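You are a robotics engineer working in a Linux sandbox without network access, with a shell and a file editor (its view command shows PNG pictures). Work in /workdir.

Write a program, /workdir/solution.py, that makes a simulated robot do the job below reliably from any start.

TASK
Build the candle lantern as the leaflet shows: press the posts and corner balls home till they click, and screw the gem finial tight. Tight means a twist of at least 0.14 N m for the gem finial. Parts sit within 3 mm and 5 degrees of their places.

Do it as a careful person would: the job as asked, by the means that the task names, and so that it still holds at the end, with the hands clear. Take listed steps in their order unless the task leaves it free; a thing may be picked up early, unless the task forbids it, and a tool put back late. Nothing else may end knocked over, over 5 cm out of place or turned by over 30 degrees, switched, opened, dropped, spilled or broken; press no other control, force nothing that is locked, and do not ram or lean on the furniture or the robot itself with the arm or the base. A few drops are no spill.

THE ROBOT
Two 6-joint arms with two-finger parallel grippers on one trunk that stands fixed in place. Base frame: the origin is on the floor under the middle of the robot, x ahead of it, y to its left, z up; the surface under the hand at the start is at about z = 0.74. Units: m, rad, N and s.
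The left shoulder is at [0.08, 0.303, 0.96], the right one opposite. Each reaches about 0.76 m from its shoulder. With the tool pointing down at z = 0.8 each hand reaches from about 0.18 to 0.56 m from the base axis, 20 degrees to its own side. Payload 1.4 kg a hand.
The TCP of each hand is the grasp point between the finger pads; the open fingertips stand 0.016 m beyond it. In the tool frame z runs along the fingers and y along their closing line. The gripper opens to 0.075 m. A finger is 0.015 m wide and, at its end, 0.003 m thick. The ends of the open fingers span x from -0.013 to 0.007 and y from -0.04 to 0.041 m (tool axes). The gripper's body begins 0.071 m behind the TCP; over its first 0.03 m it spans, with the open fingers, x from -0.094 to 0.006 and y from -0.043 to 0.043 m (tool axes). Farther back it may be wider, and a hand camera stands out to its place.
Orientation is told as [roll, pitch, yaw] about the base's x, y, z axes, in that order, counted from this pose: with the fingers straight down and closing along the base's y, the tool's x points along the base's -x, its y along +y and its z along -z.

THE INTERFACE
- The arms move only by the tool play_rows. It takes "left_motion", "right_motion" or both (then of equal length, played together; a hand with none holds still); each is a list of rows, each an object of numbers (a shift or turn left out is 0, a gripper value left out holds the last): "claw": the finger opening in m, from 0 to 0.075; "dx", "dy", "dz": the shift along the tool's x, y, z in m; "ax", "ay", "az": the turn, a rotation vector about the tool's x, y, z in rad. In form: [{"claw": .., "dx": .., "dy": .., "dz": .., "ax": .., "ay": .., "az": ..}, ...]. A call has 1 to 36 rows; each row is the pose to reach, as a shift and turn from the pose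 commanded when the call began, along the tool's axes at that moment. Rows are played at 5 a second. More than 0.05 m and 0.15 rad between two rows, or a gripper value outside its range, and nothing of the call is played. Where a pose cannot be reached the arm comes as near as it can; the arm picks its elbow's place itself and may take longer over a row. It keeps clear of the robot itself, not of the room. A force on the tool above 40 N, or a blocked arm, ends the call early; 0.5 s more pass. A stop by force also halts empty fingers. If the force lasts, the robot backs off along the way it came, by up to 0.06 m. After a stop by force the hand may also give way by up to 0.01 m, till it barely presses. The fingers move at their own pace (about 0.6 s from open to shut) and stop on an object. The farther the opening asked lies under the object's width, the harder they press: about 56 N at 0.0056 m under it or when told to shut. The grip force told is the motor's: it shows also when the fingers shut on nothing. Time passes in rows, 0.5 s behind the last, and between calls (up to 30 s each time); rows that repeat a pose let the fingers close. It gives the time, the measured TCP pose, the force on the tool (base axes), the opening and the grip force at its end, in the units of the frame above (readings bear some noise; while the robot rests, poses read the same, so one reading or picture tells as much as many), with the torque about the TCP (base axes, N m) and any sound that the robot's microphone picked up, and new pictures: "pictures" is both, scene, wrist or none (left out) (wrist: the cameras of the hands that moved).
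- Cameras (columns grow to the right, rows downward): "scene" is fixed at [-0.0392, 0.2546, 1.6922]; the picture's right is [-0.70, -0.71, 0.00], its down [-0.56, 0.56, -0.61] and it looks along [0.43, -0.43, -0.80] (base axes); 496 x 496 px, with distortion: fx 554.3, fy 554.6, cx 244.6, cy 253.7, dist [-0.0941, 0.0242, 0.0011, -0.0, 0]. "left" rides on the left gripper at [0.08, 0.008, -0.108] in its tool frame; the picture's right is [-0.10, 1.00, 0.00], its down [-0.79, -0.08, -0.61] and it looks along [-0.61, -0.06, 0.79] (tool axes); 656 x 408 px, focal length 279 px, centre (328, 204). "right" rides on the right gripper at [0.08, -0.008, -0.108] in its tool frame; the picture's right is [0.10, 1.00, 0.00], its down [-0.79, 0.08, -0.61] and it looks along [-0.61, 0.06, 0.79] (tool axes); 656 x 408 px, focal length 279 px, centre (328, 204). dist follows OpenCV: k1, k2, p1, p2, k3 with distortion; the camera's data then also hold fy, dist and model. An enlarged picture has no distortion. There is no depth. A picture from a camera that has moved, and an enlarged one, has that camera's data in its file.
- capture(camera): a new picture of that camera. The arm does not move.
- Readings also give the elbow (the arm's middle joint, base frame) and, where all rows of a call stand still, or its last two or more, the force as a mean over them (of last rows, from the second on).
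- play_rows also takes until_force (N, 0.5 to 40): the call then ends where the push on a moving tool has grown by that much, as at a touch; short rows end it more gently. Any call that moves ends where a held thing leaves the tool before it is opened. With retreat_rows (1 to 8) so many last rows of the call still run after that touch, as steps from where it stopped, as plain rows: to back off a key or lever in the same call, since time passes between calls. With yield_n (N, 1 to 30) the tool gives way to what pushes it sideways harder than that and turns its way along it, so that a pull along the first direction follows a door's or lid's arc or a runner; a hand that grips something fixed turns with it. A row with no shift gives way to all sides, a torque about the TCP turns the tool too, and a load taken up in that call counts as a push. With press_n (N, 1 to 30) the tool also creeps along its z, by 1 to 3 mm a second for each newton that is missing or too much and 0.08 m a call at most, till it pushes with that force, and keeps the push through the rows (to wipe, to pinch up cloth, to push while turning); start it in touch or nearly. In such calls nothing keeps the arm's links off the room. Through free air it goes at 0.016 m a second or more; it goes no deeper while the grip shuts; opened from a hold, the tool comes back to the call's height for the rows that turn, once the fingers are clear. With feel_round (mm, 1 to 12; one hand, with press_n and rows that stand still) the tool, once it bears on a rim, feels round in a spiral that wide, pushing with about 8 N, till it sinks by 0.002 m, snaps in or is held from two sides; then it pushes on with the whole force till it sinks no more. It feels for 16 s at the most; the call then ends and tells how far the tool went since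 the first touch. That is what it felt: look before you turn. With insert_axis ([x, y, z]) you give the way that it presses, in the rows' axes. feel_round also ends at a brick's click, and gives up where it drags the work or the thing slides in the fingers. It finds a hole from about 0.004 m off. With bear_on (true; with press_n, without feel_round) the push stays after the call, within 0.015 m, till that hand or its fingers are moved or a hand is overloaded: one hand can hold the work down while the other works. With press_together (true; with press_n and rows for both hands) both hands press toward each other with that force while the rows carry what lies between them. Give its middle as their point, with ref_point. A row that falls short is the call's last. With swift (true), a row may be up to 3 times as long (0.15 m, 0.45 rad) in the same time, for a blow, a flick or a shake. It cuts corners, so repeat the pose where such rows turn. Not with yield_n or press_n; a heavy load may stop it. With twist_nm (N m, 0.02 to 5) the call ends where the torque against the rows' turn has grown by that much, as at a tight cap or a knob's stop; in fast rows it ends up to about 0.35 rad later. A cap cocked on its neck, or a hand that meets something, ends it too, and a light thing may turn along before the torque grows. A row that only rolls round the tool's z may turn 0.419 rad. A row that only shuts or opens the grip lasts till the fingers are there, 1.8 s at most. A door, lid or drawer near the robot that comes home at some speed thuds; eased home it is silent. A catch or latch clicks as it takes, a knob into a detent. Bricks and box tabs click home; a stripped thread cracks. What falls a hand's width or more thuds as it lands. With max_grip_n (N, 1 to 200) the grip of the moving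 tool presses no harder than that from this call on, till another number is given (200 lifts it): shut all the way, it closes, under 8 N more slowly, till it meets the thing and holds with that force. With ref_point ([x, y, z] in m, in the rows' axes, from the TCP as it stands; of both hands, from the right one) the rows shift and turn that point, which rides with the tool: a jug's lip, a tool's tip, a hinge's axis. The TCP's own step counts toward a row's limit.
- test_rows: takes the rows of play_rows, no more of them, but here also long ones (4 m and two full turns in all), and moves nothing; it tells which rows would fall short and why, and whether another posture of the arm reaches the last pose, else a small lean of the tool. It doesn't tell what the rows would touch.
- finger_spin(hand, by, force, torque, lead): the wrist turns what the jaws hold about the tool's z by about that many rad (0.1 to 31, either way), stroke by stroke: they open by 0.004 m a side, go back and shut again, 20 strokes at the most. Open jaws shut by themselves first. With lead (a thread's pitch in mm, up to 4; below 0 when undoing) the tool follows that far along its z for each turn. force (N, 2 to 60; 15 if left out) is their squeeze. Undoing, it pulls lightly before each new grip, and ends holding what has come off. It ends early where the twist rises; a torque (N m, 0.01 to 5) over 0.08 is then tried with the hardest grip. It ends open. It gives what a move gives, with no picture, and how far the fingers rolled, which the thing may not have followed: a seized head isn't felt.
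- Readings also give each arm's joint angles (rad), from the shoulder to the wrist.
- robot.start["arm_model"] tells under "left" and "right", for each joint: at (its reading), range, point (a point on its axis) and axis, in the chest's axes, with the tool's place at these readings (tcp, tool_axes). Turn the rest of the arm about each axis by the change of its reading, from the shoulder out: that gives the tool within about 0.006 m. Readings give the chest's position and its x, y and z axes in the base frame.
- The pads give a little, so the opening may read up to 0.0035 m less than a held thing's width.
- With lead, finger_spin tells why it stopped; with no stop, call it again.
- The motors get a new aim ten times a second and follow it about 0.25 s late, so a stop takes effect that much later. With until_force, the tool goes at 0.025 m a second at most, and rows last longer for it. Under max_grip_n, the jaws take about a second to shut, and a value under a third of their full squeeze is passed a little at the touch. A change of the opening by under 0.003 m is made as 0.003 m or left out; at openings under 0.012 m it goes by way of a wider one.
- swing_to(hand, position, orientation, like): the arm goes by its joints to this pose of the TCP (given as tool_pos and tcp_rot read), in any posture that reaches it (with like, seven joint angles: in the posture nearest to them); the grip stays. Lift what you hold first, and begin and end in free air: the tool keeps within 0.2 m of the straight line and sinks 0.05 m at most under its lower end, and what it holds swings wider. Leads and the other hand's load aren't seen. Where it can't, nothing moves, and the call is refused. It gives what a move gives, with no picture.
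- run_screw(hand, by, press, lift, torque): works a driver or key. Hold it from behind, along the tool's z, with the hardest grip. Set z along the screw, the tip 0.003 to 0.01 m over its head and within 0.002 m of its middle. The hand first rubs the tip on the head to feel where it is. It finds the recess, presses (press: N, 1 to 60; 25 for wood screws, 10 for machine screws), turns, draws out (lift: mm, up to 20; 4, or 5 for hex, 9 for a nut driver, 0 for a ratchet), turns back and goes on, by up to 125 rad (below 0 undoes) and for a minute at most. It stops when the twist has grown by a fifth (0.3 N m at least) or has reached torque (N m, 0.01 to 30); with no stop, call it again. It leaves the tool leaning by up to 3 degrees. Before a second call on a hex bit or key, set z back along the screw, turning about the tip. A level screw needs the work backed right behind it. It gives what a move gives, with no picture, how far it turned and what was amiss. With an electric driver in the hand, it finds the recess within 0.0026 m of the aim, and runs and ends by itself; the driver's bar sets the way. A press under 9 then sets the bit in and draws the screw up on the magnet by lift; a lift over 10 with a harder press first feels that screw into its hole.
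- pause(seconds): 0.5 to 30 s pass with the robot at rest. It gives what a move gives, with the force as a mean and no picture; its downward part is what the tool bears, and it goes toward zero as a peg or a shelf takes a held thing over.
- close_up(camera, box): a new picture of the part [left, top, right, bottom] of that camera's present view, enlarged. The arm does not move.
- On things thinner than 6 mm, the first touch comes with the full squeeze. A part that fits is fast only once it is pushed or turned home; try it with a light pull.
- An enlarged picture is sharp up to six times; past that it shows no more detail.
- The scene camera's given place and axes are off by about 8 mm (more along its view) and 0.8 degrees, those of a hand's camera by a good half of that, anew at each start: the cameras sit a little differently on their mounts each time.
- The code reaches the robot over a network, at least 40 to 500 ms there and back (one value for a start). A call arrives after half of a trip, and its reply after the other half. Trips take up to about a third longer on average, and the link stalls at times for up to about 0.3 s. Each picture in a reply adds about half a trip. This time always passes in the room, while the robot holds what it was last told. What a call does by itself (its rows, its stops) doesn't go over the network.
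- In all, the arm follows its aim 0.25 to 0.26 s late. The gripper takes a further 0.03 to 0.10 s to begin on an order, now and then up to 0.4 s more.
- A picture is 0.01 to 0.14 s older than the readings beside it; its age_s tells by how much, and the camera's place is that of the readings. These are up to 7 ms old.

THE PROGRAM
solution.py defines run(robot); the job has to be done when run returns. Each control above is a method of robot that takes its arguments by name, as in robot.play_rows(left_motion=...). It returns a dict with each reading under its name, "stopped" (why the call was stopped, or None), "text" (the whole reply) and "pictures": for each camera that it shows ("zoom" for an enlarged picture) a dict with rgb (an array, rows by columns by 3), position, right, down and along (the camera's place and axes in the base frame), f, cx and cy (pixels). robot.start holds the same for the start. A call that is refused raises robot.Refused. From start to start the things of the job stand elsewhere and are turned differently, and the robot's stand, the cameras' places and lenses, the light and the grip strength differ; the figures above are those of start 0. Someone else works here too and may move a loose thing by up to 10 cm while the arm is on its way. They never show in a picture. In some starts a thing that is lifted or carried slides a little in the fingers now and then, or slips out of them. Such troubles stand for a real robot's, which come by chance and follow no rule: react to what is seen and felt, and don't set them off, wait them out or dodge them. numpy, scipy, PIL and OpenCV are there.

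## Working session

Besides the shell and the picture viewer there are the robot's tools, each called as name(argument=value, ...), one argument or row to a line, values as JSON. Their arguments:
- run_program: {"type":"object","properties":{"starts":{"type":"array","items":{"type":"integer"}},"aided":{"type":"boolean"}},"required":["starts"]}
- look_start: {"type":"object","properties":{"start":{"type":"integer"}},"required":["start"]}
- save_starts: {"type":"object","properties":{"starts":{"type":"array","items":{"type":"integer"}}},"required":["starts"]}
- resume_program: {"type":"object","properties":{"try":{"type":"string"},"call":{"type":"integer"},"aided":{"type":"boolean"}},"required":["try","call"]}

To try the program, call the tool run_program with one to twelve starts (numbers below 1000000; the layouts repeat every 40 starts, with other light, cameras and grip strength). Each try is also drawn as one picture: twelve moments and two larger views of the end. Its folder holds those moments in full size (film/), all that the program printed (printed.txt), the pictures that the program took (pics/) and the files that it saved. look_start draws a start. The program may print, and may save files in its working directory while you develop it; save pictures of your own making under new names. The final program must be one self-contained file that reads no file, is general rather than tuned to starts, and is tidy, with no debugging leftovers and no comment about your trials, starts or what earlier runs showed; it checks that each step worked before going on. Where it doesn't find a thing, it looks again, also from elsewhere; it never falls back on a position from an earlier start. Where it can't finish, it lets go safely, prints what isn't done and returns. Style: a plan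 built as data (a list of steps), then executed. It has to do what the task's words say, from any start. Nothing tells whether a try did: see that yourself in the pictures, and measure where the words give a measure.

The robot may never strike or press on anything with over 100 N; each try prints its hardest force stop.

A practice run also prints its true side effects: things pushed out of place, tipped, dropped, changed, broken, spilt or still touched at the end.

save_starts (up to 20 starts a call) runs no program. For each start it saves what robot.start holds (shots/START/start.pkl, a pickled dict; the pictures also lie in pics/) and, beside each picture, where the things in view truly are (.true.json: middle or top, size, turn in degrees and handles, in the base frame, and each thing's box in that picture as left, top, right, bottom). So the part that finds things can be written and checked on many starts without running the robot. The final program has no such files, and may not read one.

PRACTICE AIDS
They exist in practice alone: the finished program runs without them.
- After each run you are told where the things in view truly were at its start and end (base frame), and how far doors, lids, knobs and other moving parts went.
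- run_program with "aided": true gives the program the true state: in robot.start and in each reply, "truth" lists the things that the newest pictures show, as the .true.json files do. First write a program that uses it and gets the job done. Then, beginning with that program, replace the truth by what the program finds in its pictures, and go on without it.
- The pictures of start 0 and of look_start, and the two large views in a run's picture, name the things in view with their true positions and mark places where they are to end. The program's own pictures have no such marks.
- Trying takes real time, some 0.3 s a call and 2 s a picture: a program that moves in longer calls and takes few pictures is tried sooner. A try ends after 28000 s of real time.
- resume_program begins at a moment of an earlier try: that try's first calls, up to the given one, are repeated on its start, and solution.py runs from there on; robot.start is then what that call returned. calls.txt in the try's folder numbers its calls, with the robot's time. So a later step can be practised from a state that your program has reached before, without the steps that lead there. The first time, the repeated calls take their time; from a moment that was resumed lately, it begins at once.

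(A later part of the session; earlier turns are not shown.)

```bash
cd /workdir; sed -n 1,300p src/k_skills.py
```

```text
# ---------------------------------------------------------------------------
# Handling the parts
# ---------------------------------------------------------------------------

class Fitting:
    """A part in a hand, the seat that it is to go into, and the bodies beside the seat that guide it."""

    def __init__(self, arm, mate, seat, guides=()):
        self.arm, self.part, self.mate, self.seat, self.guides = arm, arm.held, mate, seat, list(guides)
        self.viewers, self.watched = [arm], False

    def tool(self, height, aside=(0, 0)):
        """The tool pose that has the part so high over its seat."""
        return pose(np.r_[aside, height]) @ self.mate.pose() @ self.seat @ inv(self.part.T)

    def miss(self):
        """How far the part is from its seat, as shift and turn."""
        return gap(self.part.pose(), self.mate.pose() @ self.seat)

    def point(self):
        return self.part.T[:3, 3]

    def doubt(self):
        """The deviation of the sideways miss."""
        return math.sqrt(np.linalg.eigvalsh(self.arm.belief.relation(self.part, self.mate)[1][:2, :2])[-1])


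class Handler(Station):
    def steer(self, arm, goal, point=(0, 0, 0), within=(1, 1, 2), stride=8 * MM, hop=0):
        """Brings the tool to a pose in free air, till a point that rides with it is within so many mm of its place, and
        tells how far off it is. With a hop it comes from above, so that the joints need not reverse to go on down."""
        aim = goal
        for attempt in range(4):
            if arm.glide(aim, stride, [raised(aim, hop)] if hop else []):
                raise Trouble(f"the {arm.name} hand was stopped ({arm.reply['stopped']})")
            miss = moved(goal, point) - moved(arm.pose(), point)
            close = np.abs(miss) < np.array(within) * MM
            if close.all() or np.linalg.norm(miss) > (8 if attempt else 13) * MM:
                break
            aim = pose(-miss * np.where(close, 1, 0.15)) @ goal
        return miss

    def approach(self, arm, part, grasp, gape):
        """Comes up to a part with open fingers, looking on the way."""
        planned, far = part.pose() @ grasp, standoff(part.kind, grasp)
        self.travel(arm, backed(far)(planned), min(part.kind.width + gape, WIDEST))
        if part.parent is self.rack:
            self.look(arm, [self.rack])
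        for distance in (far - 14 * MM, 0):
            seen = self.look(arm, [part], [arm])[part]
            shift = gap(part.pose() @ grasp, planned)
            if not seen and part.parent not in self.arms:
                arm.glide(backed(far)(planned))
                self.lose(part)
            if part.kind is BALL and np.linalg.norm(shift[3:]) > 5 * DEG:
                grasp = inv(part.pose()) @ pose(part.pose()[:3, 3], planned[:3, :3]) @ pose(-BALL.pad)
                shift = gap(part.pose() @ grasp, planned)
            if np.linalg.norm(shift[:3]) > 15 * MM or np.linalg.norm(shift[3:]) > 14 * DEG:
                arm.glide(backed(far)(planned))
                raise Trouble(f"the {part.name} lies otherwise than it seemed")
            within = (1.5, 1.5, 7) if distance else (0.8, 0.8, 1) if part.parent in self.arms else (1.2, 1.2, 1.5)
            miss = self.steer(arm, backed(distance)(part.pose() @ grasp), within=within)
        if np.linalg.norm(miss) > 5 * MM or miss @ planned[:3, 2] > max(2.5 * MM, FINGER[0, 0] * MM - part.kind.pad[2] - 4 * MM):
            arm.glide(backed(far)(planned))
            raise Trouble(f"the fingers do not get round the {part.name}")
        return grasp

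    def close(self, arm, part, grasp, askew=False):
        """Shuts the fingers on a part, which they centre and square up between them; lightly, if they come askew."""
        kind = part.kind
        widest = (part.parent.opening if part.parent in self.arms else kind.width) + (10 if askew else 1) * MM
        arm.grip(0, LIGHT_GRIP if askew else FULL_GRIP)
        if not kind.narrowest < arm.opening < widest:
            arm.grip(kind.width + GAPE)
            arm.glide(backed(standoff(kind, grasp))(arm.pose()))
            part.loosen(4 * part.play)
            raise Trouble(f"the fingers did not get hold of the {part.name}")
        pinch = grasp @ pose(kind.pad)
        step = gap(inv(arm.pose()) @ part.pose() @ pinch, pose(kind.pad)) * (1, 0, 1, kind is BALL, 1, kind is BALL)
        T = nudged(pose(kind.pad), step) @ inv(pinch)
        lever = carry(pose(kind.pad), T)
        cov, play = (lever @ spread(np.array(shifts) * MM, np.array(turns) * DEG) @ lever.T for shifts, turns in (
            ((1.2, 0.3, 1.2), (8, 8, 8) if kind is BALL else (1, 2.5, 1)), ((1.5, 0.2, 1.5), (0.7, 3, 0.7))))
        part.put(arm, T, cov, play)
        arm.held = part

    def check_hold(self, arm, viewer=None):
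        """Looks at what the hand holds: it may have slid in the fingers, or out of them."""
        part, viewer = arm.held, viewer or arm
        part.loosen(0.05 * part.play)
        if arm.opening < 0.75 * part.kind.narrowest:
            self.lose(part)
        if self.look(viewer, [part])[part] is False:
            part.loosen(16 * part.play)
            self.look(viewer, [part])

    def pick(self, arm, part, grasp, gape, slant):
        """A part that is taken askew swings into line with the fingers as it comes free."""
        kind = part.kind
        height = max(0.035, kind.entry + HOVER) if part.parent is self.plinth else 0.035
        grasp = kind.slanted(self.approach(arm, part, kind.slanted(grasp, slant), gape), -slant)
        self.close(arm, part, grasp, bool(slant))
        arm.glide(raised(arm.pose(), height), 6 * MM)
        if slant:
            arm.grip(None)
            part.loosen(part.play)
        self.check_hold(arm)

    def let_go(self, arm):
        """Opens the fingers and draws the hand back from the part, in a way that the arm can go."""
        part = arm.held
        distance, arm.held = standoff(part.kind, inv(part.T)), None
        arm.grip(part.kind.width + SLACK)
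        start = arm.pose()
        for way in (UP - start[:3, 2], UP, -start[:3, 2]):
            arm.glide(pose(unit(way) * distance) @ start, 8 * MM)
            if np.linalg.norm(gap(arm.pose(), start)[:3]) > 0.7 * distance:
                break

    def lower(self, fitting, height, aside, push=7):
        """Takes the part down to a height over its seat, or till it bears even a push; tells how high it then is."""
        arm = fitting.arm
        for _ in range(20):
            before = fitting.miss()[2]
            goal = max(height, before - np.clip(12 * arm.give(fitting.point()), 10 * MM, 24 * MM))
            arm.glide(fitting.tool(goal, aside), 5 * MM, touching=True)
            if goal == height or before - fitting.miss()[2] < 3 * MM:
                break
        if fitting.miss()[2] > height + 3 * MM:
            arm.press(push, fitting.point())
        log("DOWN", fitting.miss() / U)
        return fitting.miss()[2]

    def ways_down(self, arm, places):
        """Choices for setting the held part down at one of the (pose, further cost) pairs, turned in any way."""
        room, part, choices = self.room(), arm.held, []
        for place, further in places:
            turned = np.array([swivelled(k * 15 * DEG, moved(place, part.kind.middle)) @ place
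                               for k in range(1 if part.kind is PLINTH else 24)])
            costs = place_costs(room, arm, part.kind, turned, inv(part.T)[None])[:, 0] + further
            choices += [Choice(cost, arm, [raised(T, 0.03) @ inv(part.T), T @ inv(part.T)], T) for cost, T in zip(costs, turned)]
        return choices

    def put_down(self, arm, choices=None):
        """Sets the held part on free ground: unless told where, as it rests best if the hand allows, else as it is held."""
        part, kind = arm.held, arm.held.kind
        choices = choices or self.ways_down(arm, [
            (place, further) for attitude, further in ((kind.rests[0], 0), (part.pose(), 20))
            for place in stands(self.room(), [arm], self.front, kind, attitude)])
        choice = self.choose(choices)
        if not choice:
            raise Trouble(f"there is no place to put the {part.name} down")
        self.travel(arm, choice.tools[0])
        self.check_hold(arm)
        fitting = Fitting(arm, self.belief, choice.details)
        self.steer(arm, fitting.tool(14 * MM), fitting.point(), (4, 4, 4))
        if abs(self.lower(fitting, -10 * MM, (0, 0), 0)) < 12 * MM:
            part.expect(self.belief, nudged(part.pose(), fitting.miss() * (0, 0, -1, 0, 0, 0)), [1, 1, 1.5 * MM, 1, 1, 1])
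        there = pose(fitting.miss()[:3] * (1, 1, 0)) @ fitting.seat
        self.let_go(arm)
        part.put(self.belief, there, *((2 * ON_TABLE, ON_TABLE) if kind in FLAT else (spread(3 * MM, 4 * DEG), LOOSE)))
        return self.look(arm, [part])[part] or self.lose(part)

    def meet(self, giver, options, costs):
        """Brings the held part to where the other hand can come to one of the options, and tells which."""
        choice = self.choose(meetings(self.room(), giver, self.other(giver), options, costs, self.rng), 10)
        if not choice:
            raise Trouble(f"the hands cannot meet at the {giver.held.name}")
        self.travel(giver, choice.tools[0])
        self.check_hold(giver)
        return choice.details

    def offers(self, giver, values):
        """The grasps in which the other hand could take the held part, and the cost of going on in that way."""
        part, kind = giver.held, giver.held.kind
        square = yawed(0 if kind.spins else math.atan2(*part.T[1, :2]))
        options = (inv(square) @ kind.turns[:, None] @ kind.grasps).reshape(-1, 4, 4)
        costs = np.tile(values + awkwardness(kind) + HAND_OVER, len(kind.turns))
        usable = costs < NEVER
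        costs[usable] += crowding(kind, inv(part.T), options[usable])
        return options, costs

    def hand_over(self, giver, options, costs):
        """Passes the held part to the other hand."""
        taker, part, kind = self.other(giver), giver.held, giver.held.kind
        grasp = self.meet(giver, options, costs)
        grasp = self.approach(taker, part, grasp, GAPE)
        distance = standoff(kind, inv(part.T))
        self.close(taker, part, grasp)
        giver.held = None
        giver.grip(kind.width + GAPE)
        giver.glide(backed(distance)(giver.pose()), 8 * MM)
        self.look(giver, [part])
        self.check_hold(taker)

    def inspect(self, arm):
        """Shows the underside of the held part to the other hand's camera."""
        viewer, part = self.other(arm), arm.held
        ways = itertools.product(np.arange(0, 2 * math.pi, 0.5), (0.45, 0.65))
        options = np.array([backed(0.04)(tool_pose((0, 0, 0), yaw, math.pi - tilt)) for yaw, tilt in ways])
        option = self.meet(arm, options, crowding(part.kind, inv(part.T), options))
        self.travel(viewer, part.pose() @ option, 30 * MM)
        self.look(viewer, [part])
        if self.unsure(part):
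            raise Trouble(f"the hole of the {part.name} does not show")

    def unsure(self, ball):
        """Whether it is still open which way the hole of a held ball points."""
        across = ball.pose()[:3, :2]
        return np.trace(across.T @ self.belief.relation(ball, ball.parent)[1][3:, 3:] @ across) > (4 * DEG) ** 2

    def routes(self, kind, seat, without, roundabout=True):
        """For each arm and grasp, the cost of getting a part into its seat from there; roundabout, also by way of the
        table or the other hand. Gives also the places on the table, each with the cost of going on from there."""
        room, places = self.room(without=without), []
        own = values = {arm: place_costs(room, arm, kind, seat @ kind.turns, kind.grasps).min(0) for arm in self.arms}
        if roundabout:
            for place in stands(room, self.arms, self.front, kind, np.eye(4)) if kind.stands and kind is not PLINTH else ():
                places.append((place, REGRASP + min((pick_costs(room, arm, kind, place) + own[arm]).min() for arm in self.arms)))
            own = values = {arm: np.min([own[arm]] + [place_costs(room, arm, kind, place @ kind.turns, kind.grasps).min(0) + further
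                                                      for place, further in places], axis=0) for arm in self.arms}
            for _ in range(2):
                values = {arm: np.minimum(own[arm], (pair_costs(kind) + values[self.other(arm)]).min(1)) for arm in self.arms}
        return values, places

    def fetch(self, parts, seat):
        """Picks up the one of the parts that is easiest to bring into the seat."""
        kind = parts[0].kind
        for part in parts:
            self.settle(part)
        for roundabout, gapes, slants, leeway, most in (
                (False, [GAPE], kind.slants, 0, REGRASP + 6), (True, [GAPE], kind.slants, 0, 30),
                (True, [GAPE, SLACK], kind.slants, 0, NEVER), (True, [GAPE, SLACK], {*kind.slants, -10, 10}, 3 * MM, NEVER)):
            values, choices = self.routes(kind, seat, parts, roundabout)[0], []
            for part in parts:
                room, T = self.room(without=[part]), part.pose()
                room.leeway = leeway
                for arm, gape, slant in itertools.product(self.arms, gapes, slants):
                    costs = pick_costs(room, arm, kind, T, gape, slant) + np.minimum(values[arm], 60) + 3 * (gape < GAPE)
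                    for k, g in zip(*np.unravel_index(np.argsort(costs, axis=None)[:min(150, (costs < most).sum())], costs.shape)):
                        grasp = kind.turns[k] @ kind.grasps[g]
                        tool = T @ kind.slanted(grasp, slant)
                        choices.append(Choice(costs[k, g], arm, [backed(standoff(kind, grasp))(tool), tool], (part, grasp, gape, slant)))
            choice = self.choose(choices)
            if choice:
                log("FETCH", choice.details[0].name, choice.arm.name, "cost %.1f" % choice.cost, "tilt %.0f" % (math.acos(-choice.tools[1][2, 2]) / DEG), choice.details[1][:3, 3] / MM, "slant", choice.details[3])
                return self.pick(choice.arm, *choice.details)
        self.lose(parts[0], "is where no hand can take it")

    def regrasp(self, arm, seat, direct):
        """Passes the held part on, or stands it on the table, if that costs less than going to the seat as it is held."""
        values, places = self.routes(arm.held.kind, seat, ())
        options, costs = self.offers(arm, values[self.other(arm)])
        ways = self.ways_down(arm, places)
        down = min([way.cost for way in ways], default=NEVER)
        log("REGRASP direct %.1f down %.1f over %.1f" % (direct, down, costs.min()), arm.held.T[:3, 2])
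        if direct <= min(down, costs.min(), NEVER - 1):
            return False
        if costs.min() < min(down, NEVER):
            self.hand_over(arm, options, costs)
        else:
            self.put_down(arm, ways if down < NEVER else None)
        return True


# ---------------------------------------------------------------------------
# Putting the lantern together
# ---------------------------------------------------------------------------

THREAD, PITCH = 6 * MM, 1 * MM      # of the stud that takes the finial
DOUBT = 1.0 * MM                    # beyond this, one camera does not tell well enough how a part stands to its seat
TWIST = 0.17                        # N m; tight is 0.14


class Builder(Handler):
    def __init__(self, robot):
        super().__init__(robot)
        self.seated, self.clicked, self.targets, self.bearing, self.resisted = {}, set(), [], 4.0, False

    def watch(self, fitting):
        """Has the free hand's camera look on from the side; tells whether it has newly come to do so."""
        arm, part, entry = fitting.arm, fitting.part, fitting.part.kind.entry
        if fitting.watched:
            return False
        fitting.watched = True
        viewer = self.other(arm)
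        points = np.vstack([moved(fitting.tool(height) @ part.T, skin(part.kind)[:8]) for height in (entry + 6 * MM, entry / 2)])
        rooms = [self.room(viewer, other_at=fitting.tool(height)) for height in (entry + HOVER, 0)]
        facing = part.pose()[:3, 1] if part.kind.deep else unit(arm.pose()[:3, 1] * (1, 1, 0))
        for T in lookouts(rooms, viewer, points, facing, (arm.shape, arm.pose()), self.rng):
            if viewer.reaches([T]):
                self.travel(viewer, T, None if viewer.opening < 20 * MM else 14 * MM)
                self.aim = arm.chain, arm.pose()
                if arm.reaches([fitting.tool(entry / 2), fitting.tool(-4 * MM)]):
                    fitting.viewers.append(viewer)
                    return True
        self.park(viewer)
        return False
```

```bash
cd /workdir; sed -n 300,530p src/k_skills.py
```

```text
        return False

    def survey(self, fitting):
        """Looks how the held part stands to its seat; tells whether the seat is still there."""
        mate, seen = fitting.mate, []
        self.check_hold(fitting.arm)
        for viewer in fitting.viewers:
            seen.append(self.look(viewer, [mate], *([guide] for guide in fitting.guides))[mate])
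            if viewer is not fitting.arm:
                self.check_hold(fitting.arm, viewer)
        return any(seen) or False not in seen

    def line_up(self, fitting, step, aside):
        """Brings the part just over its seat, by eye."""
        arm, within = fitting.arm, 0.7 * step.within / MM
        for attempt in range(4):
            there = self.survey(fitting)
            if not (there and fitting.doubt() < DOUBT) and self.watch(fitting):
                there = self.survey(fitting)
            if not there:
                arm.glide(raised(arm.pose(), 0.02))
                self.lose(fitting.mate.root())
            miss = fitting.miss() - np.r_[aside, step.kind.entry, 0, 0, 0]
            log("ALIGN", miss / U, "doubt %.2f" % (fitting.doubt() / MM))
            if fitting.doubt() > 2 * DOUBT:
                raise Trouble(f"no camera shows the seat for the {fitting.part.name}")
            if np.linalg.norm(miss[:2]) > 20 * MM:
                raise Trouble(f"the seat for the {fitting.part.name} has moved")
            if attempt and np.linalg.norm(miss[:2]) < step.within and np.linalg.norm(miss[3:]) < 1.2 * DEG:
                return
            self.steer(arm, fitting.tool(step.kind.entry + 6 * MM, aside), fitting.point(), (within, within, 4), 5 * MM, 9 * MM)
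        if np.linalg.norm(fitting.miss()[3:]) > 3 * DEG or np.linalg.norm(fitting.miss()[:2] - aside) > 3 * step.within:
            raise Trouble(f"the arm does not bring the {fitting.part.name} into line with its seat")

    def insert(self, fitting, step):
        """Takes the part into the mouth of its seat, trying a little aside where it stands on the rim."""
        entry = step.kind.entry
        for attempt in range(7):
            aside = turn(UP * 2.4 * attempt)[:2, 0] * min(max(attempt - 2, 0), 3) * 0.6 * MM
            if step.kind.deep or attempt == 2:
                self.watch(fitting)
            self.line_up(fitting, step, aside)
            if self.lower(fitting, max(entry - 9 * MM, -2 * MM), aside) < max(entry - 3.5 * MM, entry / 2):
                return
            self.survey(fitting)
            fitting.arm.glide(fitting.tool(entry + 12 * MM), 5 * MM)
        raise Trouble(f"the {fitting.part.name} does not go in")

    def set_in(self, fitting, step):
        """Takes the part all the way down, and presses it home if it is one that clicks."""
        arm, kind = fitting.arm, step.kind
        for height in (0.6 * kind.entry, 0.2 * kind.entry, -2 * MM, -2 * MM) if kind.deep else (-2 * MM,):
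            if fitting.miss()[2] > max(height, 0) + 2 * MM:
                if kind.deep:
                    self.survey(fitting)
                self.lower(fitting, height, fitting.miss()[:2] * (not kind.deep))
        for force in step.pushes:
            if not arm.clicked and fitting.miss()[2] < 6 * MM and force * arm.give(fitting.point()) < 0.06:
                arm.press(force, fitting.point())
                log("PUSHED", force, fitting.miss() / U, arm.clicked)
        self.survey(fitting)
        log("IN", fitting.miss() / U)
        if not arm.clicked and fitting.miss()[2] > (kind.entry / 4 if kind.deep else 4.8 * MM if step.pushes else 2.8 * MM):
            fitting.part.loosen(spread(0, 8 * DEG) if kind is BALL else fitting.part.play)
            raise Trouble(f"the {fitting.part.name} does not go home")
        if kind is FINIAL:
            arm.swivel(-FIRST_TURN, 0.1, self.bearing, fitting.point(), TWIST)
            fitting.seat = fitting.seat @ yawed(fitting.miss()[5])

    def release(self, fitting, fast):
        """Lets the part go and looks whether it sits in its seat, unless it is fast there."""
        arm, part, mate = fitting.arm, fitting.part, fitting.mate
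        self.let_go(arm)
        part.put(mate, fitting.seat, IN_SEAT if fast else spread(1.2 * MM, 1.5 * DEG), IN_SEAT)
        mate.root().loosen(0.1 * ON_TABLE)
        seen = [self.look(viewer, [mate], [part])[part] for viewer in fitting.viewers]
        log("SEATED", seen, fitting.miss() / U)
        if not any(seen) and not fast:
            self.lose(part)
        if not fast and (np.linalg.norm(fitting.miss()[:3]) > 4.5 * MM or tilt_of(inv(fitting.seat) @ part.T) > 7 * DEG):
            raise Trouble(f"the {part.name} does not sit in its seat")
        part.expect(mate, fitting.seat, [0.5 * MM] * 3 + [DEG, DEG, 1 if part.kind is FINIAL else DEG])

    def fit_in(self, step, mate, seat):
        """One move towards getting a part into a seat; tells whether it is in."""
        kind, there = step.kind, mate.pose() @ seat
        arm = self.holder()
        if not arm:
            loose = [body for body in self.located() if body.kind is kind and body not in self.seated.values()]
            self.fetch([body for body in loose if body.parent is mate] or loose, there)
            return False
        self.check_hold(arm)
        costs = place_costs(self.room(), arm, kind, there @ kind.turns, inv(arm.held.T)[None])[:, 0]
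        log("PLACE costs", np.sort(costs)[:3])
        if costs.min() > REGRASP + 3 and self.regrasp(arm, there, costs.min()):
            return False
        if kind is BALL and self.unsure(arm.held):
            self.inspect(arm)
            log("INSPECT", arm.held.T[:3, 2])
            return False
        guides = [body for body in self.located() if body.parent is mate and body.kind is step.guide
                  and np.linalg.norm((body.T - seat)[:2, 3]) < 0.08]
        fittings = [Fitting(arm, mate, seat @ T, guides) for T in kind.turns]
        choice = self.choose([Choice(cost, arm, [fitting.tool(kind.entry + HOVER), fitting.tool(0)], fitting)
                              for cost, fitting in zip(costs, fittings)])
        if not choice:
            self.regrasp(arm, there, NEVER)
            raise Trouble(f"the {fittings[0].part.name} cannot be brought to its seat as it was held")
        fitting = choice.details
        self.travel(arm, choice.tools[0])
        arm.clicked = False
        try:
            self.insert(fitting, step)
            self.set_in(fitting, step)
        except (Trouble, self.robot.Refused):
            if not (arm.held and arm.clicked):
                arm.glide(raised(arm.pose(), max(0, choice.tools[0][2, 3] - arm.pose()[2, 3])), 6 * MM)
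                raise
        if arm.clicked:
            self.clicked.add(fitting.part)
        self.release(fitting, fitting.part in self.clicked or kind.deep and fitting.miss()[2] < 5 * MM)
        self.seated[step.name] = fitting.part
        return True

    def press_home(self, step):
        """Presses with the fingertips on a part that sits in its seat, till it clicks."""
        part = self.seated[step.name]
        top = UP * part.kind.corners[:, 2].max()
        choice = self.choose([choice for arm in self.arms for choice in pokes(self.room(), arm, moved(part.pose(), top))])
        if not choice:
            raise Trouble(f"no hand can press on the {part.name}")
        arm, tool = choice.arm, pose(R=choice.tools[1][:3, :3]) @ pose(-FINGERTIP)
        self.travel(arm, choice.tools[0], TIPS)
        for height in (16 * MM, 5 * MM):
            if self.look(arm, [part.parent], [part])[part] is False:
                del self.seated[step.name]
                self.lose(part)
            self.steer(arm, pose(moved(part.pose(), top) + UP * height) @ tool, FINGERTIP, (0.8, 0.8, 4), 5 * MM, 9 * MM)
        arm.clicked = False
        arm.glide(pose(moved(part.pose(), top) - UP * 3 * MM) @ tool, 4 * MM, touching=True)
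        for force in step.pushes[1:]:
            if not arm.clicked:
                arm.press(force, FINGERTIP)
                log("POKED", force, (moved(arm.pose(), FINGERTIP) - moved(part.pose(), top)) / MM, arm.clicked)
        arm.glide(raised(arm.pose(), 0.03), 6 * MM)
        arm.grip(14 * MM)
        if not arm.clicked:
            del self.seated[step.name]
            raise Trouble(f"the {part.name} does not click")
        self.clicked.add(part)

    def assemble(self, step):
        """One move towards having a part in its seat, and clicked home if it is one that clicks."""
        if step.name not in self.seated:
            self.fit_in(step, self.bodies[step.mate], step.seat)
        elif step.pushes:
            self.press_home(step)
        return step.name in self.seated and (not step.pushes or self.seated[step.name] in self.clicked)

    def tighten(self, step):
        """One stroke on the finial; tells whether it is down on the roof and tight."""
        finial, roof = self.bodies["finial"], self.bodies[step.mate]
        if finial.parent is not roof:
            self.seated = {name: part for name, part in self.seated.items() if part is not finial}
            self.fit_in(step, roof, raised(step.seat, THREAD))
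            return False
        room = self.room(without=[finial])
        choice = self.choose([choice for arm in self.arms for choice in strokes(room, arm, finial)])
        if not choice:
            raise Trouble("no hand can turn the finial")
        grasp, angle = choice.details
        self.close(choice.arm, finial, self.approach(choice.arm, finial, grasp, GAPE))
        fitting = Fitting(choice.arm, roof, step.seat)
        tight = self.turn_down(fitting, angle)
        fitting.seat = raised(step.seat, np.clip(fitting.miss()[2], 0, THREAD)) @ yawed(fitting.miss()[5])
        self.release(fitting, True)
        return tight

    def turn_down(self, fitting, angle):
        """Turns the held finial. Near the end it goes in short pieces, and bears harder if the lantern goes along.
        It is tight when it is down, has met the twist, and meets it again as soon as it is turned on."""
        arm, roof = fitting.arm, fitting.mate
        while angle > 20 * DEG:
            free = (fitting.miss()[2] - 0.9 * MM) / PITCH * 2 * math.pi
            piece, before = min(angle, max(free, 45 * DEG)), roof.pose()
            met, turned = arm.swivel(-piece, 0.12 if free > piece / 2 else 0.06, self.bearing, fitting.point(), TWIST)
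            self.plinth.loosen(spread(0, (0, 0, 4 * DEG)))
            self.look(arm, [fitting.part], [roof])
            log("TURNED", met, turned / DEG, fitting.miss() / U, "roof %.1f" % (gap(roof.pose(), before)[5] / DEG), arm.clicked)
            angle += turned
            again, self.resisted = self.resisted, met
            if met and again and abs(turned) < 15 * DEG:
                return fitting.miss()[2] < 1.2 * MM
            if gap(roof.pose(), before)[5] < -6 * DEG:
                self.bearing = min(self.bearing + 6, 22)
        return False

    def work_place(self):
        """The place for the plinth at which upright hands reach over the whole lantern with most ease."""
        here = pose(self.plinth.pose()[:3, 3] * (1, 1, 0) + TABLE * UP, yawed(yaw_of(self.plinth.pose()))[:3, :3])
        moves = np.array([(0, 0, 0)] + list(itertools.product(np.arange(0.31, 0.46, 0.01) - here[0, 3],
                                                              np.arange(-0.1, 0.101, 0.01), np.arange(-2, 3) * 12 * DEG)))
        places = np.array([nudged(here, np.r_[x, y, 0, 0, 0, yaw]) for x, y, yaw in moves])
        foot = np.array(list(itertools.product(*[np.linspace(-0.07, 0.07, 8)] * 2, (0,))))
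        ground = self.room(without=[self.plinth]).heights(foot @ places[:, :3, :3].transpose(0, 2, 1) + places[:, None, :3, 3])
        overhang = self.front - (foot @ places[:, 0, :3].T + places[:, 0, 3]).min(0)
        costs = np.where((ground[..., 4].max(1) > TABLE + MM) | (overhang > 0), NEVER, 5 + 25 * np.linalg.norm(moves * (1, 1, 0.1), axis=1))
        costs[0] = 0
        costs += 12 * (np.abs(places[:, 0, :2]).max(1) < math.cos(38 * DEG))
        for kind, seat in HIGH_SEATS:
            tools = places[:, None] @ raised(seat, kind.entry + HOVER) @ kind.turns @ tool_pose((0, 0, kind.top))
            source = next(body for body in self.located() if body.kind is kind).pose()[:3, 3]
            costs += np.min([np.minimum(0.012 / np.maximum(arm.chain.solve(tools)[1].max(1), 0.001) ** 2, 25)
                             + 3 * (np.linalg.norm((source - arm.chain.base)[:2]) > 0.47) for arm in self.arms], axis=0)
        log("WORK PLACE", moves[costs.argmin()], "cost %.1f, staying %.1f" % (costs.min(), costs[0]))
        return places[costs.argmin()] if costs.argmin() else None

    def bring_near(self, step):
        """Moves the plinth only if the hands would not reach well over it where it stands. The side that then faces
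        away from the robot is the lantern's back."""
        arm = self.holder()
        if arm:
            self.put_down(arm, self.ways_down(arm, self.targets))
        elif (target := self.work_place()) is not None:
            self.targets = [(target, 0), (self.plinth.pose(), 30)]
            self.fetch([self.plinth], target)
            return False
        self.plinth.T = max((self.plinth.T @ pose(R=R) for R in QUARTERS), key=lambda T: T[0, 0])
        return True
```

```bash
cd /workdir; cat src/i_station.py
```

```text
# ---------------------------------------------------------------------------
# The work station: getting about, looking and searching
# ---------------------------------------------------------------------------

KIT = {"plinth": PLINTH, "rack": FULL_RACK, "frame": FRAME, "roof": ROOF, "cup": CUP, "candle": CANDLE, "finial": FINIAL,
       **{f"ball {n}": BALL for n in (1, 2, 3, 4)}, "tray": TRAY, **{f"post {n}": POST for n in (1, 2, 3, 4)},
       "mirror": MIRROR, **{f"pane {n}": PANE for n in (1, 2, 3)}}
LEAFLET = Shape().solid([(x, y, z) for y in (-900, 900) for x, z in ((155, 0), (293, 260), (400, 0), (400, 260))])
UNSEEN = Shape().solid(box_corners((160, 700), (-900, 900), (740, 880))).add(LEAFLET, pose((0.33, 0, TABLE)))
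TABLE_SPOTS = np.array(list(itertools.product(np.arange(0.13, 0.66, 0.02), np.arange(-0.8, 0.7, 0.02), (TABLE + 0.015,))))
ON_TABLE = spread(np.array([2.5, 2.5, 0.1]) * MM, np.array([0.05, 0.05, 2.5]) * DEG)
PUSHED = spread(np.array([20, 20, 1]) * MM, np.array([0.4, 0.4, 12]) * DEG)
LOOSE = spread(2.5 * MM, 3 * DEG)
IN_SEAT = spread(0.4 * MM, 1.2 * DEG)
SURE = {FULL_RACK: 0.46, RACK: 0.45, TRAY: 0.5, BALL: 0.45, PLINTH: 0.52, FINIAL: 0.52}

# What is left of a body that is no longer seen: where it was, and what may still stand there.
Trace = collections.namedtuple("Trace", "parent middle ghosts")
# One way to do a thing: what it costs, the arm, the tool poses that it takes, and what else belongs to it.
Choice = collections.namedtuple("Choice", "cost arm tools details")


def edgewise(camera, body, shift, angle):
    """A pane that is seen edge-on tells little of how it lies in its own plane: a spread of this much in that plane.
    For all else, none."""
    T = body.pose()
    flat = body.kind in (MIRROR, PANE) and abs(unit(T[:3, 3] - camera.pose()[:3, 3]) @ T[:3, 1]) < 0.25
    return flat * both(T) @ spread(shift * (X + Z), angle * Y) @ both(T).T


class Station:
    def __init__(self, robot):
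        self.robot, self.belief, self.rng = robot, Belief(), np.random.default_rng(0)
        self.arms = [Arm(robot, self.belief, name) for name in ("right", "left")]
        self.bodies = {name: Body(self.belief, kind, name) for name, kind in KIT.items()}
        self.plinth, self.rack, self.stocked = self.bodies["plinth"], self.bodies["rack"], False
        self.gold = [[] for _ in PANE_SLOTS]    # how golden the pane in each slot has looked so far
        self.lost, self.aim, self.shunned = {}, None, []
        self.front = math.inf   # the table is known to reach this near to the robot
        for arm in self.arms:
            arm.grip(14 * MM)
            self.look(arm, [arm])

    def other(self, arm):
        return self.arms[arm is self.arms[0]]

    def located(self):
        return [body for body in self.bodies.values() if body.root().parent]

    def missing(self):
        return [body for body in self.bodies.values() if not body.parent]

    def holder(self):
        return next((arm for arm in self.arms if arm.held), None)

    def lose(self, body, why="is not where it should be"):
        """Gives up where a body is; it will be searched for around there."""
        ghosts = [(thing.shape, thing.pose()) for thing in self.located() if body in thing.line()]
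        T, parent, body.parent = body.pose(), body.parent, None
        middle = moved(T, body.kind.middle)
        if parent in self.arms:
            parent.held, parent, ghosts, body.T = None, None, [], T
        self.lost[body] = Trace(parent, middle, ghosts)
        raise Trouble(f"the {body.name} {why}")

    # Getting about

    def room(self, arm=None, without=(), other_at=None):
        """What stands on the table; for a given arm also the other arm, where it is or with its tool at a pose."""
        things = [(body.shape, body.pose()) for body in self.located()
                  if body not in without and body.root().parent is self.belief]
        things += [ghost for trace in self.lost.values() for ghost in trace.ghosts]
        things.append((LEAFLET, pose(self.rack.T[:3, 3])) if self.rack.parent else (UNSEEN, np.eye(4)))
        other = arm and self.other(arm)
        return Room(things, other and other.obstacle(other.pose() if other_at is None else other_at), self.shunned)

    def travel(self, arm, T, claw=None):
        """Takes the tool to T along a free path; where the robot will not follow it, along one farther from the other arm."""
        self.aim = arm.chain, T
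        room = self.room(arm)
        early = claw if room.clearance(arm.chain, arm.posture()[None], arm.spheres(claw))[0] > 0 else None
        for room.wariness in (2.4, 2.4, 5, 1):
            path = room.path(arm.chain, arm.posture(), arm.chain.solve(T)[0], arm.spheres(early), self.rng)
            if path and arm.swing([arm.joints_for(arm.chain.tool(q))[0] for q in path], early):
                raise Trouble(f"the {arm.name} arm was stopped ({arm.reply['stopped']})")
            if np.linalg.norm(gap(T, arm.pose()) * (1, 1, 1, 0.05, 0.05, 0.05)) < 16 * MM:
                return arm.grip(claw) if claw != early else None
            log("NOT THERE", path and len(path), gap(T, arm.pose()) / U, arm.q, arm.joints_for(T), arm.reply[arm.name + "_joint angles"])
        raise Trouble(f"the {arm.name} arm finds no way to its place")

    def park(self, arm, first=True):
        """Takes the arm to its own side; if its way is barred, the other arm goes before it."""
        side = np.sign(arm.chain.base[1])
        T = tool_pose((0.23, 0.54 * side, 1.0), 0.9 * side)
        try:
            if np.linalg.norm(gap(T, arm.pose())[:3]) > 0.05:
                self.travel(arm, T)
        except Trouble:
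            if not first:
                raise
            for mover in (self.other(arm), arm):
                self.park(mover, False)

    def choose(self, choices, tries=30):
        """The cheapest choice that the robot agrees to, if any; a refusal also counts against the choices like it."""
        choices = [choice for choice in choices if choice.cost < NEVER]
        costs, ends = np.array([choice.cost for choice in choices]), np.array([choice.tools[-1] for choice in choices])
        for _ in range(min(tries, len(choices))):
            best = costs.argmin()
            _, arm, tools, _ = choices[best]
            if not self.other(arm).held:
                self.park(self.other(arm))
            if arm.reaches(tools):
                return choices[best]
            costs += 2 * likeness(ends, tools[-1]) * [choice.arm is arm for choice in choices]
            costs[best] = math.inf

    # Looking

    def screens(self, camera, body, T=None):
        """All that may stand between a camera and a body."""
        eye = camera.pose()[:3, 3]
        middle, radius = (body.pose()[:3, 3], 0.05) if body in self.arms else (
            moved(body.pose() if T is None else T, body.kind.middle), body.kind.radius)
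        screens = [(arm.shape, arm.pose(), (0.8 if arm.camera is camera else 2) * MM)
                   for arm in self.arms if arm is not body and np.linalg.norm(arm.pose()[:3, 3] - eye) < 0.45]
        screens.append((STAND, np.eye(4), 0))
        for thing in self.located():
            centre = moved(thing.pose(), thing.kind.middle)
            nearest = eye + (middle - eye) * np.clip((centre - eye) @ (middle - eye) / np.sum((middle - eye) ** 2), 0, 1)
            if thing is not body and np.linalg.norm(centre - nearest) < radius + thing.kind.radius and thing.kind is not TRAY:
                screens.append((thing.shape, thing.pose(), -MM if thing is getattr(body, "parent", None) else 0.6 * MM))
        return screens

    def learn(self, camera, body, fit):
        """Takes a fit into the belief; a body that is not where it was thought to be has shifted."""
        if body.kind is BALL and fit.T[:3, 2] @ body.pose()[:3, 2] < 0.97:
            body.T = pose(body.T[:3, 3], (inv(body.parent.pose()) @ fit.T)[:3, :3])
            body.loosen(spread(0, 10 * DEG))
        sight = fit.T[:3, 3] - camera.pose()[:3, 3]
        bias = spread(0.1 * MM, 0.15 * DEG) + block_diag(0.004 ** 2 * np.outer(sight, sight), np.zeros((3, 3)))
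        soften = np.linalg.inv(np.eye(6) + fit.info @ (bias + edgewise(camera, body, 2 * MM, 2 * DEG)))
        info, pull = soften @ fit.info, soften @ (fit.info @ gap(fit.T, body.pose()) + fit.pull)
        for looser in (1, 4, 25, 0):
            H, cov = self.belief.relation(body, camera)
            weighed = np.linalg.solve(np.eye(6) + info @ cov, pull)
            fit.surprise = weighed @ cov @ weighed
            if fit.surprise < 22 or not looser or body in self.arms:
                break
            for shifted in {body, body.root()}:
                shifted.loosen(looser * shifted.play)
        self.belief.update(H, info, pull)

    def measure(self, camera, picture, body, strict=False):
        """Fits a body to the picture near where it is expected. None if it is out of sight, else whether it is there."""
        cov, screens = 3 * self.belief.relation(body, camera)[1] + spread(0.5 * MM, 0.5 * DEG), self.screens(camera, body)
        play = np.zeros((6, 6))
        for link in {body, body.root()} if body not in self.arms else ():
            outer = carry(link.pose(), body.pose()) @ both(link.parent.pose())
            play += outer @ link.play @ outer.T
        sure = SURE.get(body.kind, 0.56)
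        stiffness = edgewise(camera, body, 0.4 / MM, 0.6 / DEG)
        near, far = (np.linalg.inv(np.linalg.inv(cov + more * play) + stiffness) for more in (1, 12))
        fit = fit_part(picture, camera.pose(), body, body.pose(), near, screens)
        if fit.support < sure + 0.1 and fit.seen > 0.12:
            farther = fit_part(picture, camera.pose(), body, body.pose(), far, screens)
            fit = farther if farther.support > max(sure, fit.support + 0.08) else fit
        self.fit = fit  #dev
        if fit.seen < (0.4 if strict and fit.support < 0.7 else 0.22 if body.kind in (MIRROR, PANE) else 0.12):
            return None
        astray = np.linalg.norm(gap(fit.T, body.pose())[:3]) > 15 * MM
        if astray and fit.seen < 0.3 and fit.support < sure + 0.2:
            return None
        there = bool(fit.support > sure - (0 if strict or astray else 0.12))
        if there:
            self.learn(camera, body, fit)
        return there

    def look(self, arm, *groups, strict=False):
        """One close picture for each group of bodies; tells for each body what measure does."""
        seen = {}
        for group in groups:
            points = [moved(body.pose(), np.vstack(body.shape.corners[:2] + body.shape.corners[4:6] if body in self.arms
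                                                   else body.shape.corners)) for body in group]
            picture = arm.camera.shoot(np.vstack(points), 4.5)
            for body in group:
                seen[body] = self.measure(arm.camera, picture, body, strict)
        return seen

    # Searching

    def vacant(self, spots):
        """Whether a thing that is still missing could lie at each spot."""
        free = np.all((spots[:, :2] > TABLE_SPOTS[0, :2]) & (spots[:, :2] < TABLE_SPOTS[-1, :2]), axis=1)
        for body in self.located():
            if body.parent is self.belief and body.kind not in (RACK, TRAY):
                free &= np.linalg.norm(spots - moved(body.T, body.kind.middle), axis=1) > 0.6 * body.kind.radius
        return free & (LEAFLET.distance(spots - self.rack.T[:3, 3]) > 0 if self.rack.parent else True)

    def underlying(self, spots):
        """Whether the tray of the loose parts could have its middle at each spot."""
        parts = [body.T[:2, 3] for body in self.located() if body.parent is self.belief and body.kind not in FLAT]
        return np.linalg.norm(spots[:, :2] - np.mean(parts or [(0, 0)], axis=0), axis=1) < 0.15 * (len(parts) > 3)

    def ends_match(self, camera, picture, T):
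        """How much better the ends of the mat suit the rack at T than one place along, where it looks much the same."""
        points = moved(T, MAT_ENDS.reshape(-1, 3))
        slate = picture.share(SLATE, picture.project(moved(inv(camera.pose()), points))[:, None])
        votes = ((slate - 0.35) * camera.covers(camera.parent.pose()[None], points, 2)[0]).reshape(4, -1).mean(1)
        return min(votes[0] - votes[1], votes[2] - votes[3])

    def examine(self, camera, wide, body, guess):
        """The best fit of a missing body to a close picture of a place, over all the ways that it can lie."""
        kind, middle = body.kind, moved(guess, body.kind.middle)
        picture, guesses = wide, [guess]
        if kind.radius < 0.12:
            picture = camera.shoot(middle + 1.2 * kind.radius * np.vstack([np.eye(3), -np.eye(3)]))
            near = sightings(picture, camera.pose(), kind, kind.rests,
                             lambda spots: np.linalg.norm(spots - middle, axis=1) < 8 * MM + 0.25 * kind.radius)
            guesses = [T for _, T in near[:2 * len(kind.rests)]] or guesses
        if kind is FULL_RACK:
            guesses = [max((guess @ pose(places * RACK_PITCH * MM * X) for places in (0, -1, 1)),
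                           key=lambda T: self.ends_match(camera, wide, T))]
        J = camera.jacobian()[3:5]
        askew, sight = math.sqrt(np.trace(J @ self.belief.cov @ J.T)), middle - camera.pose()[:3, 3]
        lean = math.hypot(askew, (0.5 if kind in FLAT else 9) * DEG)
        cov = spread(2 * MM + 0.02 * kind.radius, (lean, lean, 6 * DEG))
        cov[:3, :3] += np.outer(sight, sight) * (0.02 ** 2 + askew ** 2)
        screens = self.screens(camera, body, guess)
        fits = [(fit_part(picture, camera.pose(), body, T, cov, screens, 2), T) for T in guesses]
        fit, T = max(fits, key=lambda entry: entry[0].evidence)
        if kind not in FLAT and 0.35 < fit.support < 0.7:
            fit, T = max((fit, T), (fit_part(picture, camera.pose(), body, fit.T, cov, screens, 2), fit.T),
                         key=lambda entry: entry[0].evidence)
        T = min([T] + [T @ echo for echo in kind.echoes], key=lambda place: np.linalg.norm(gap(fit.T, place)[:3]))
        self.picture, self.fit = picture, fit  #dev
        fit.colour = picture.share(kind.tint, picture.project(moved(inv(camera.pose()) @ fit.T, kind.core)))
        return fit, T, picture

    def identify(self, camera, wide, bodies, rests):
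        """Looks in a picture for missing bodies of one kind."""
        kind = bodies[0].kind
        allowed = self.underlying if kind is TRAY else self.vacant
        for score, guess in sightings(wide, camera.pose(), kind, kind.rests[:rests], allowed)[:len(bodies) + 3]:
            middle = moved(guess, kind.middle)[None]
            hidden = any(shape.hides(moved(inv(T), camera.pose()[:3, 3]), moved(inv(T), middle), 2 * MM)[0]
                         for shape, T, _ in self.screens(camera, bodies[0], guess)) and kind.radius < 0.12
            if score < 0.3 or hidden or not allowed(middle)[0]:
                continue
            fit, T, picture = self.examine(camera, wide, bodies[0], guess)
            if (fit.support > SURE.get(kind, 0.6) and fit.seen > (0.4 if kind is FULL_RACK else 0.58)
                    and fit.colour > (0.4 if kind is TRAY else 0.65) and (kind is not FULL_RACK or self.ends_match(camera, wide, fit.T) > 0.1)):
                body, flat = bodies.pop(0), kind in FLAT
                self.lost.pop(body, None)
                if kind is PLINTH:
                    same = min((pose(R=R) for R in QUARTERS), key=lambda quarter: abs(yaw_of(inv(body.T) @ T @ quarter)))
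                    T, fit = T @ same, fit_part(picture, camera.pose(), body, fit.T @ same, IN_SEAT, ())
                lean = (0.05 if flat else 8) * DEG
                body.put(self.belief, T, spread((0.05, 0.05, (0.1 if flat else 5) * MM), (lean, lean, 15 * DEG)),
                         ON_TABLE if flat else LOOSE)
                self.learn(camera, body, fit)
                if kind is FULL_RACK:
                    body.kind = RACK
                    for post, hole in zip([post for post in self.missing() if post.kind is POST], POST_HOLES):
                        post.put(body, hole, IN_SEAT)
                if not bodies:
                    return

    def look_again(self, arm, wide, body):
        """A body that seemed gone may be found at its old place from another side, or near it with all that it bears."""
        (body.parent, middle, ghosts), before, camera = self.lost[body], body.T, arm.camera
        shown = body in self.located() and camera.lens.shows(moved(inv(camera.pose()), middle), 40)
        found = shown and self.look(arm, [body], strict=True)[body]
        if shown and not found and len(ghosts) > 1 and body.parent is self.belief:
            whole = functools.reduce(lambda shape, ghost: shape.add(ghost[0], inv(ghosts[0][1]) @ ghost[1]), ghosts, Shape())
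            fingers = [(arm.shape, arm.pose(), MM)]
            fit = max((fit_shape([wide], camera.pose(), whole, nudged(before, np.r_[x, y, 0, 0, 0, 0]), PUSHED, fingers)
                       for x, y in itertools.product((-0.05, 0, 0.05), repeat=2)), key=lambda entry: entry.evidence)
            log("WHOLE", fit.support, fit.seen, gap(fit.T, before) / U)
            body.T = nudged(before, gap(fit.T, before) * (1, 1, 0, 0, 0, 1))
            body.loosen(ON_TABLE)
            found = self.look(arm, [body], strict=True)[body]
        if found:
            del self.lost[body]
        else:
            body.parent, body.T = None, before

    def stock_rack(self, camera, picture):
        """The rack's slots hold the panes; the golden one is the mirror."""
        for slot, shares in zip(PANE_SLOTS, self.gold):
            border = moved(self.rack.T @ slot, PANE.core)
            border = border[camera.covers(camera.parent.pose()[None], border, 10)[0]]
            if len(border) > len(PANE.core) / 2:
                shares.append(picture.share(GOLD, picture.project(moved(inv(camera.pose()), border))))
        gold = np.array([np.mean(shares or [0]) * math.sqrt(min(map(len, self.gold))) for shares in self.gold])
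        self.stocked = np.sort(gold)[-1] > 1.5 * np.sort(gold)[-2] + 0.35
        panes = [body for body in self.bodies.values() if body.kind in (MIRROR, PANE)]
        for pane, slot in zip(panes, np.argsort(-gold)) if self.stocked else ():
            pane.put(self.rack, PANE_SLOTS[slot], spread(np.array([0.5, 2, 0.3]) * MM, np.array([0.2, 2.5, 0.6]) * DEG))

    def find_front(self, arm, picture):
        """Follows the bright table top from the rack towards the robot, as far as this picture shows it."""
        xs = self.rack.T[0, 3] - np.arange(0.14, 0.3, 0.004)
        spots = np.array(list(itertools.product(xs, np.arange(-0.5, 0.4, 0.01), (TABLE,))))
        shown = arm.camera.covers(arm.pose()[None], spots).reshape(len(xs), -1)
        bright = picture.share(TOP, picture.project(moved(inv(arm.camera.pose()), spots))[:, None]).reshape(len(xs), -1)
        top = (bright * shown).sum(1) > np.maximum(7, 0.4 * shown.sum(1))
        self.front = min(self.front, xs[np.argmin(np.r_[top[2:], False]) + 1])

    def settle(self, body):
        """A loose thing rests on the table or on a mat; at a mat's edge it is at least no lower than the table."""
        T = body.pose()
        corners = moved(T, body.kind.corners)
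        ground = Room([(mat.shape, mat.T) for mat in self.located() if mat.kind in (RACK, TRAY)]).heights(corners)[:, 0]
        above = corners[:, 2] - ground.min()
        if body.parent is self.belief and -15 * MM < above.min() < 7 * MM * (np.ptp(ground) < MM):
            H = body.jacobian()[2:3] + np.cross(corners[above.argmin()] - T[:3, 3], UP) @ body.jacobian()[3:]
            info = np.array([[(1.2 * MM) ** -2]])
            self.belief.update(H, info, info[0] * -above.min())

    def viewpoints(self, arm, spots=TABLE_SPOTS, most=200):
        """Tool poses high over the table, and how well each shows each of the spots."""
        side, draw = np.sign(arm.chain.base[1]), self.rng.uniform
        tools = np.array([tool_pose(arm.chain.base * [1, 1, 0] + turn(UP * swing) @ (draw(0.2, 0.42), 0, draw(0.97, 1.05)),
                                    swing + draw(-1.8, 1.8), draw(-0.45, 0.2))
                          for swing in side * draw(-1.2, 1.0, 900)])
        tools = tools[self.room().costs(arm.chain, tools, arm.spheres(), least=18 * MM) < 2][:most]
        distances = np.linalg.norm(spots - (tools @ arm.camera.T)[:, None, :3, 3], axis=-1)
        return [(arm, T) for T in tools], arm.camera.covers(tools, spots) * np.clip(2.6 - 4.5 * distances, 0, 1)

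    def visit(self, arm, T):
        """Takes a wide picture from a viewpoint, if the arm can go there, and measures the large bodies in it."""
        self.park(self.other(arm))
        if arm.reaches([T]):
            self.travel(arm, T, None if arm.opening < 20 * MM else 14 * MM)
            wide = arm.camera.shoot()
            for body in self.located():
                if body.kind in FLAT:
                    self.measure(arm.camera, wide, body, strict=True)
            return wide

    def calibrate(self, step):
        """Each camera looks at the plinth in postures that differ much, which shows how the arms truly stand."""
        for arm in self.arms:
            views, shown = self.viewpoints(arm, moved(self.plinth.pose(), skin(PLINTH)), None)
            postures, novelty = arm.chain.solve(np.array([T for _, T in views]))[0] * (2, 3, 2, 2, 2, 1), 1
            for _ in range(3):
                best = (shown.mean(1) ** 3 * novelty).argmax()
                novelty = np.minimum(novelty, np.linalg.norm(postures - postures[best], axis=1) / 3)
                if self.visit(*views[best]):
                    self.look(arm, [self.plinth], strict=True)
        return True

    def search(self, wanted):
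        """Looks from one place after another till the wanted bodies are found."""
        if not wanted:
            return
        views, shown = zip(*(self.viewpoints(arm) for arm in self.arms if not arm.held))
        views, shown = sum(views, []), np.vstack(shown)
        eyes = np.array([(T @ arm.camera.T)[:3, 3] for arm, T in views])
        chances = 0.1 + np.exp(-np.sum((TABLE_SPOTS - (0.4, -0.12, TABLE)) ** 2 / np.array([0.2, 0.5, 1]) ** 2, axis=1))
        for trace in self.lost.values():
            chances += 30 * np.exp(-np.sum((TABLE_SPOTS - trace.middle)[:, :2] ** 2, axis=1) / 0.13 ** 2)
        for attempt in range(16):
            if all(body.parent for body in wanted):
                return
            if self.rack.parent and not self.stocked:
                chances += np.linalg.norm(TABLE_SPOTS - moved(self.rack.T, RACK.middle), axis=1) < 0.12
            best = (shown @ (chances * self.vacant(TABLE_SPOTS))).argmax()
            arm, T = views[best]
            chances *= 1 - 0.75 * shown[best]
            shown[np.linalg.norm(eyes - eyes[best], axis=1) < 0.07] *= 0.4
            wide = self.visit(arm, T)
            if not wide:
                continue
            for body in list(self.lost):
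                self.look_again(arm, wide, body)
            for kind in dict.fromkeys(body.kind for body in self.missing()):
                bodies = [body for body in self.missing() if body.kind is kind]
                if kind is MIRROR and self.rack.parent and not self.stocked:
                    self.stock_rack(arm.camera, wide)
                elif bodies and (self.rack.parent or kind in (PLINTH, FULL_RACK)) and (self.stocked or kind is not PANE):
                    self.identify(arm.camera, wide, bodies, 1 if kind is FINIAL else None)
            if self.rack.parent:
                self.find_front(arm, wide)
                log("FRONT", self.front / MM, (self.rack.T[0, 3] - self.front) / MM)
        self.bodies = {name: body for name, body in self.bodies.items() if body.parent or body.kind is not TRAY}
        unfound = [body.name for body in wanted if body in self.missing()]
        if unfound:
            raise Trouble("cannot find the " + ", ".join(unfound))
```

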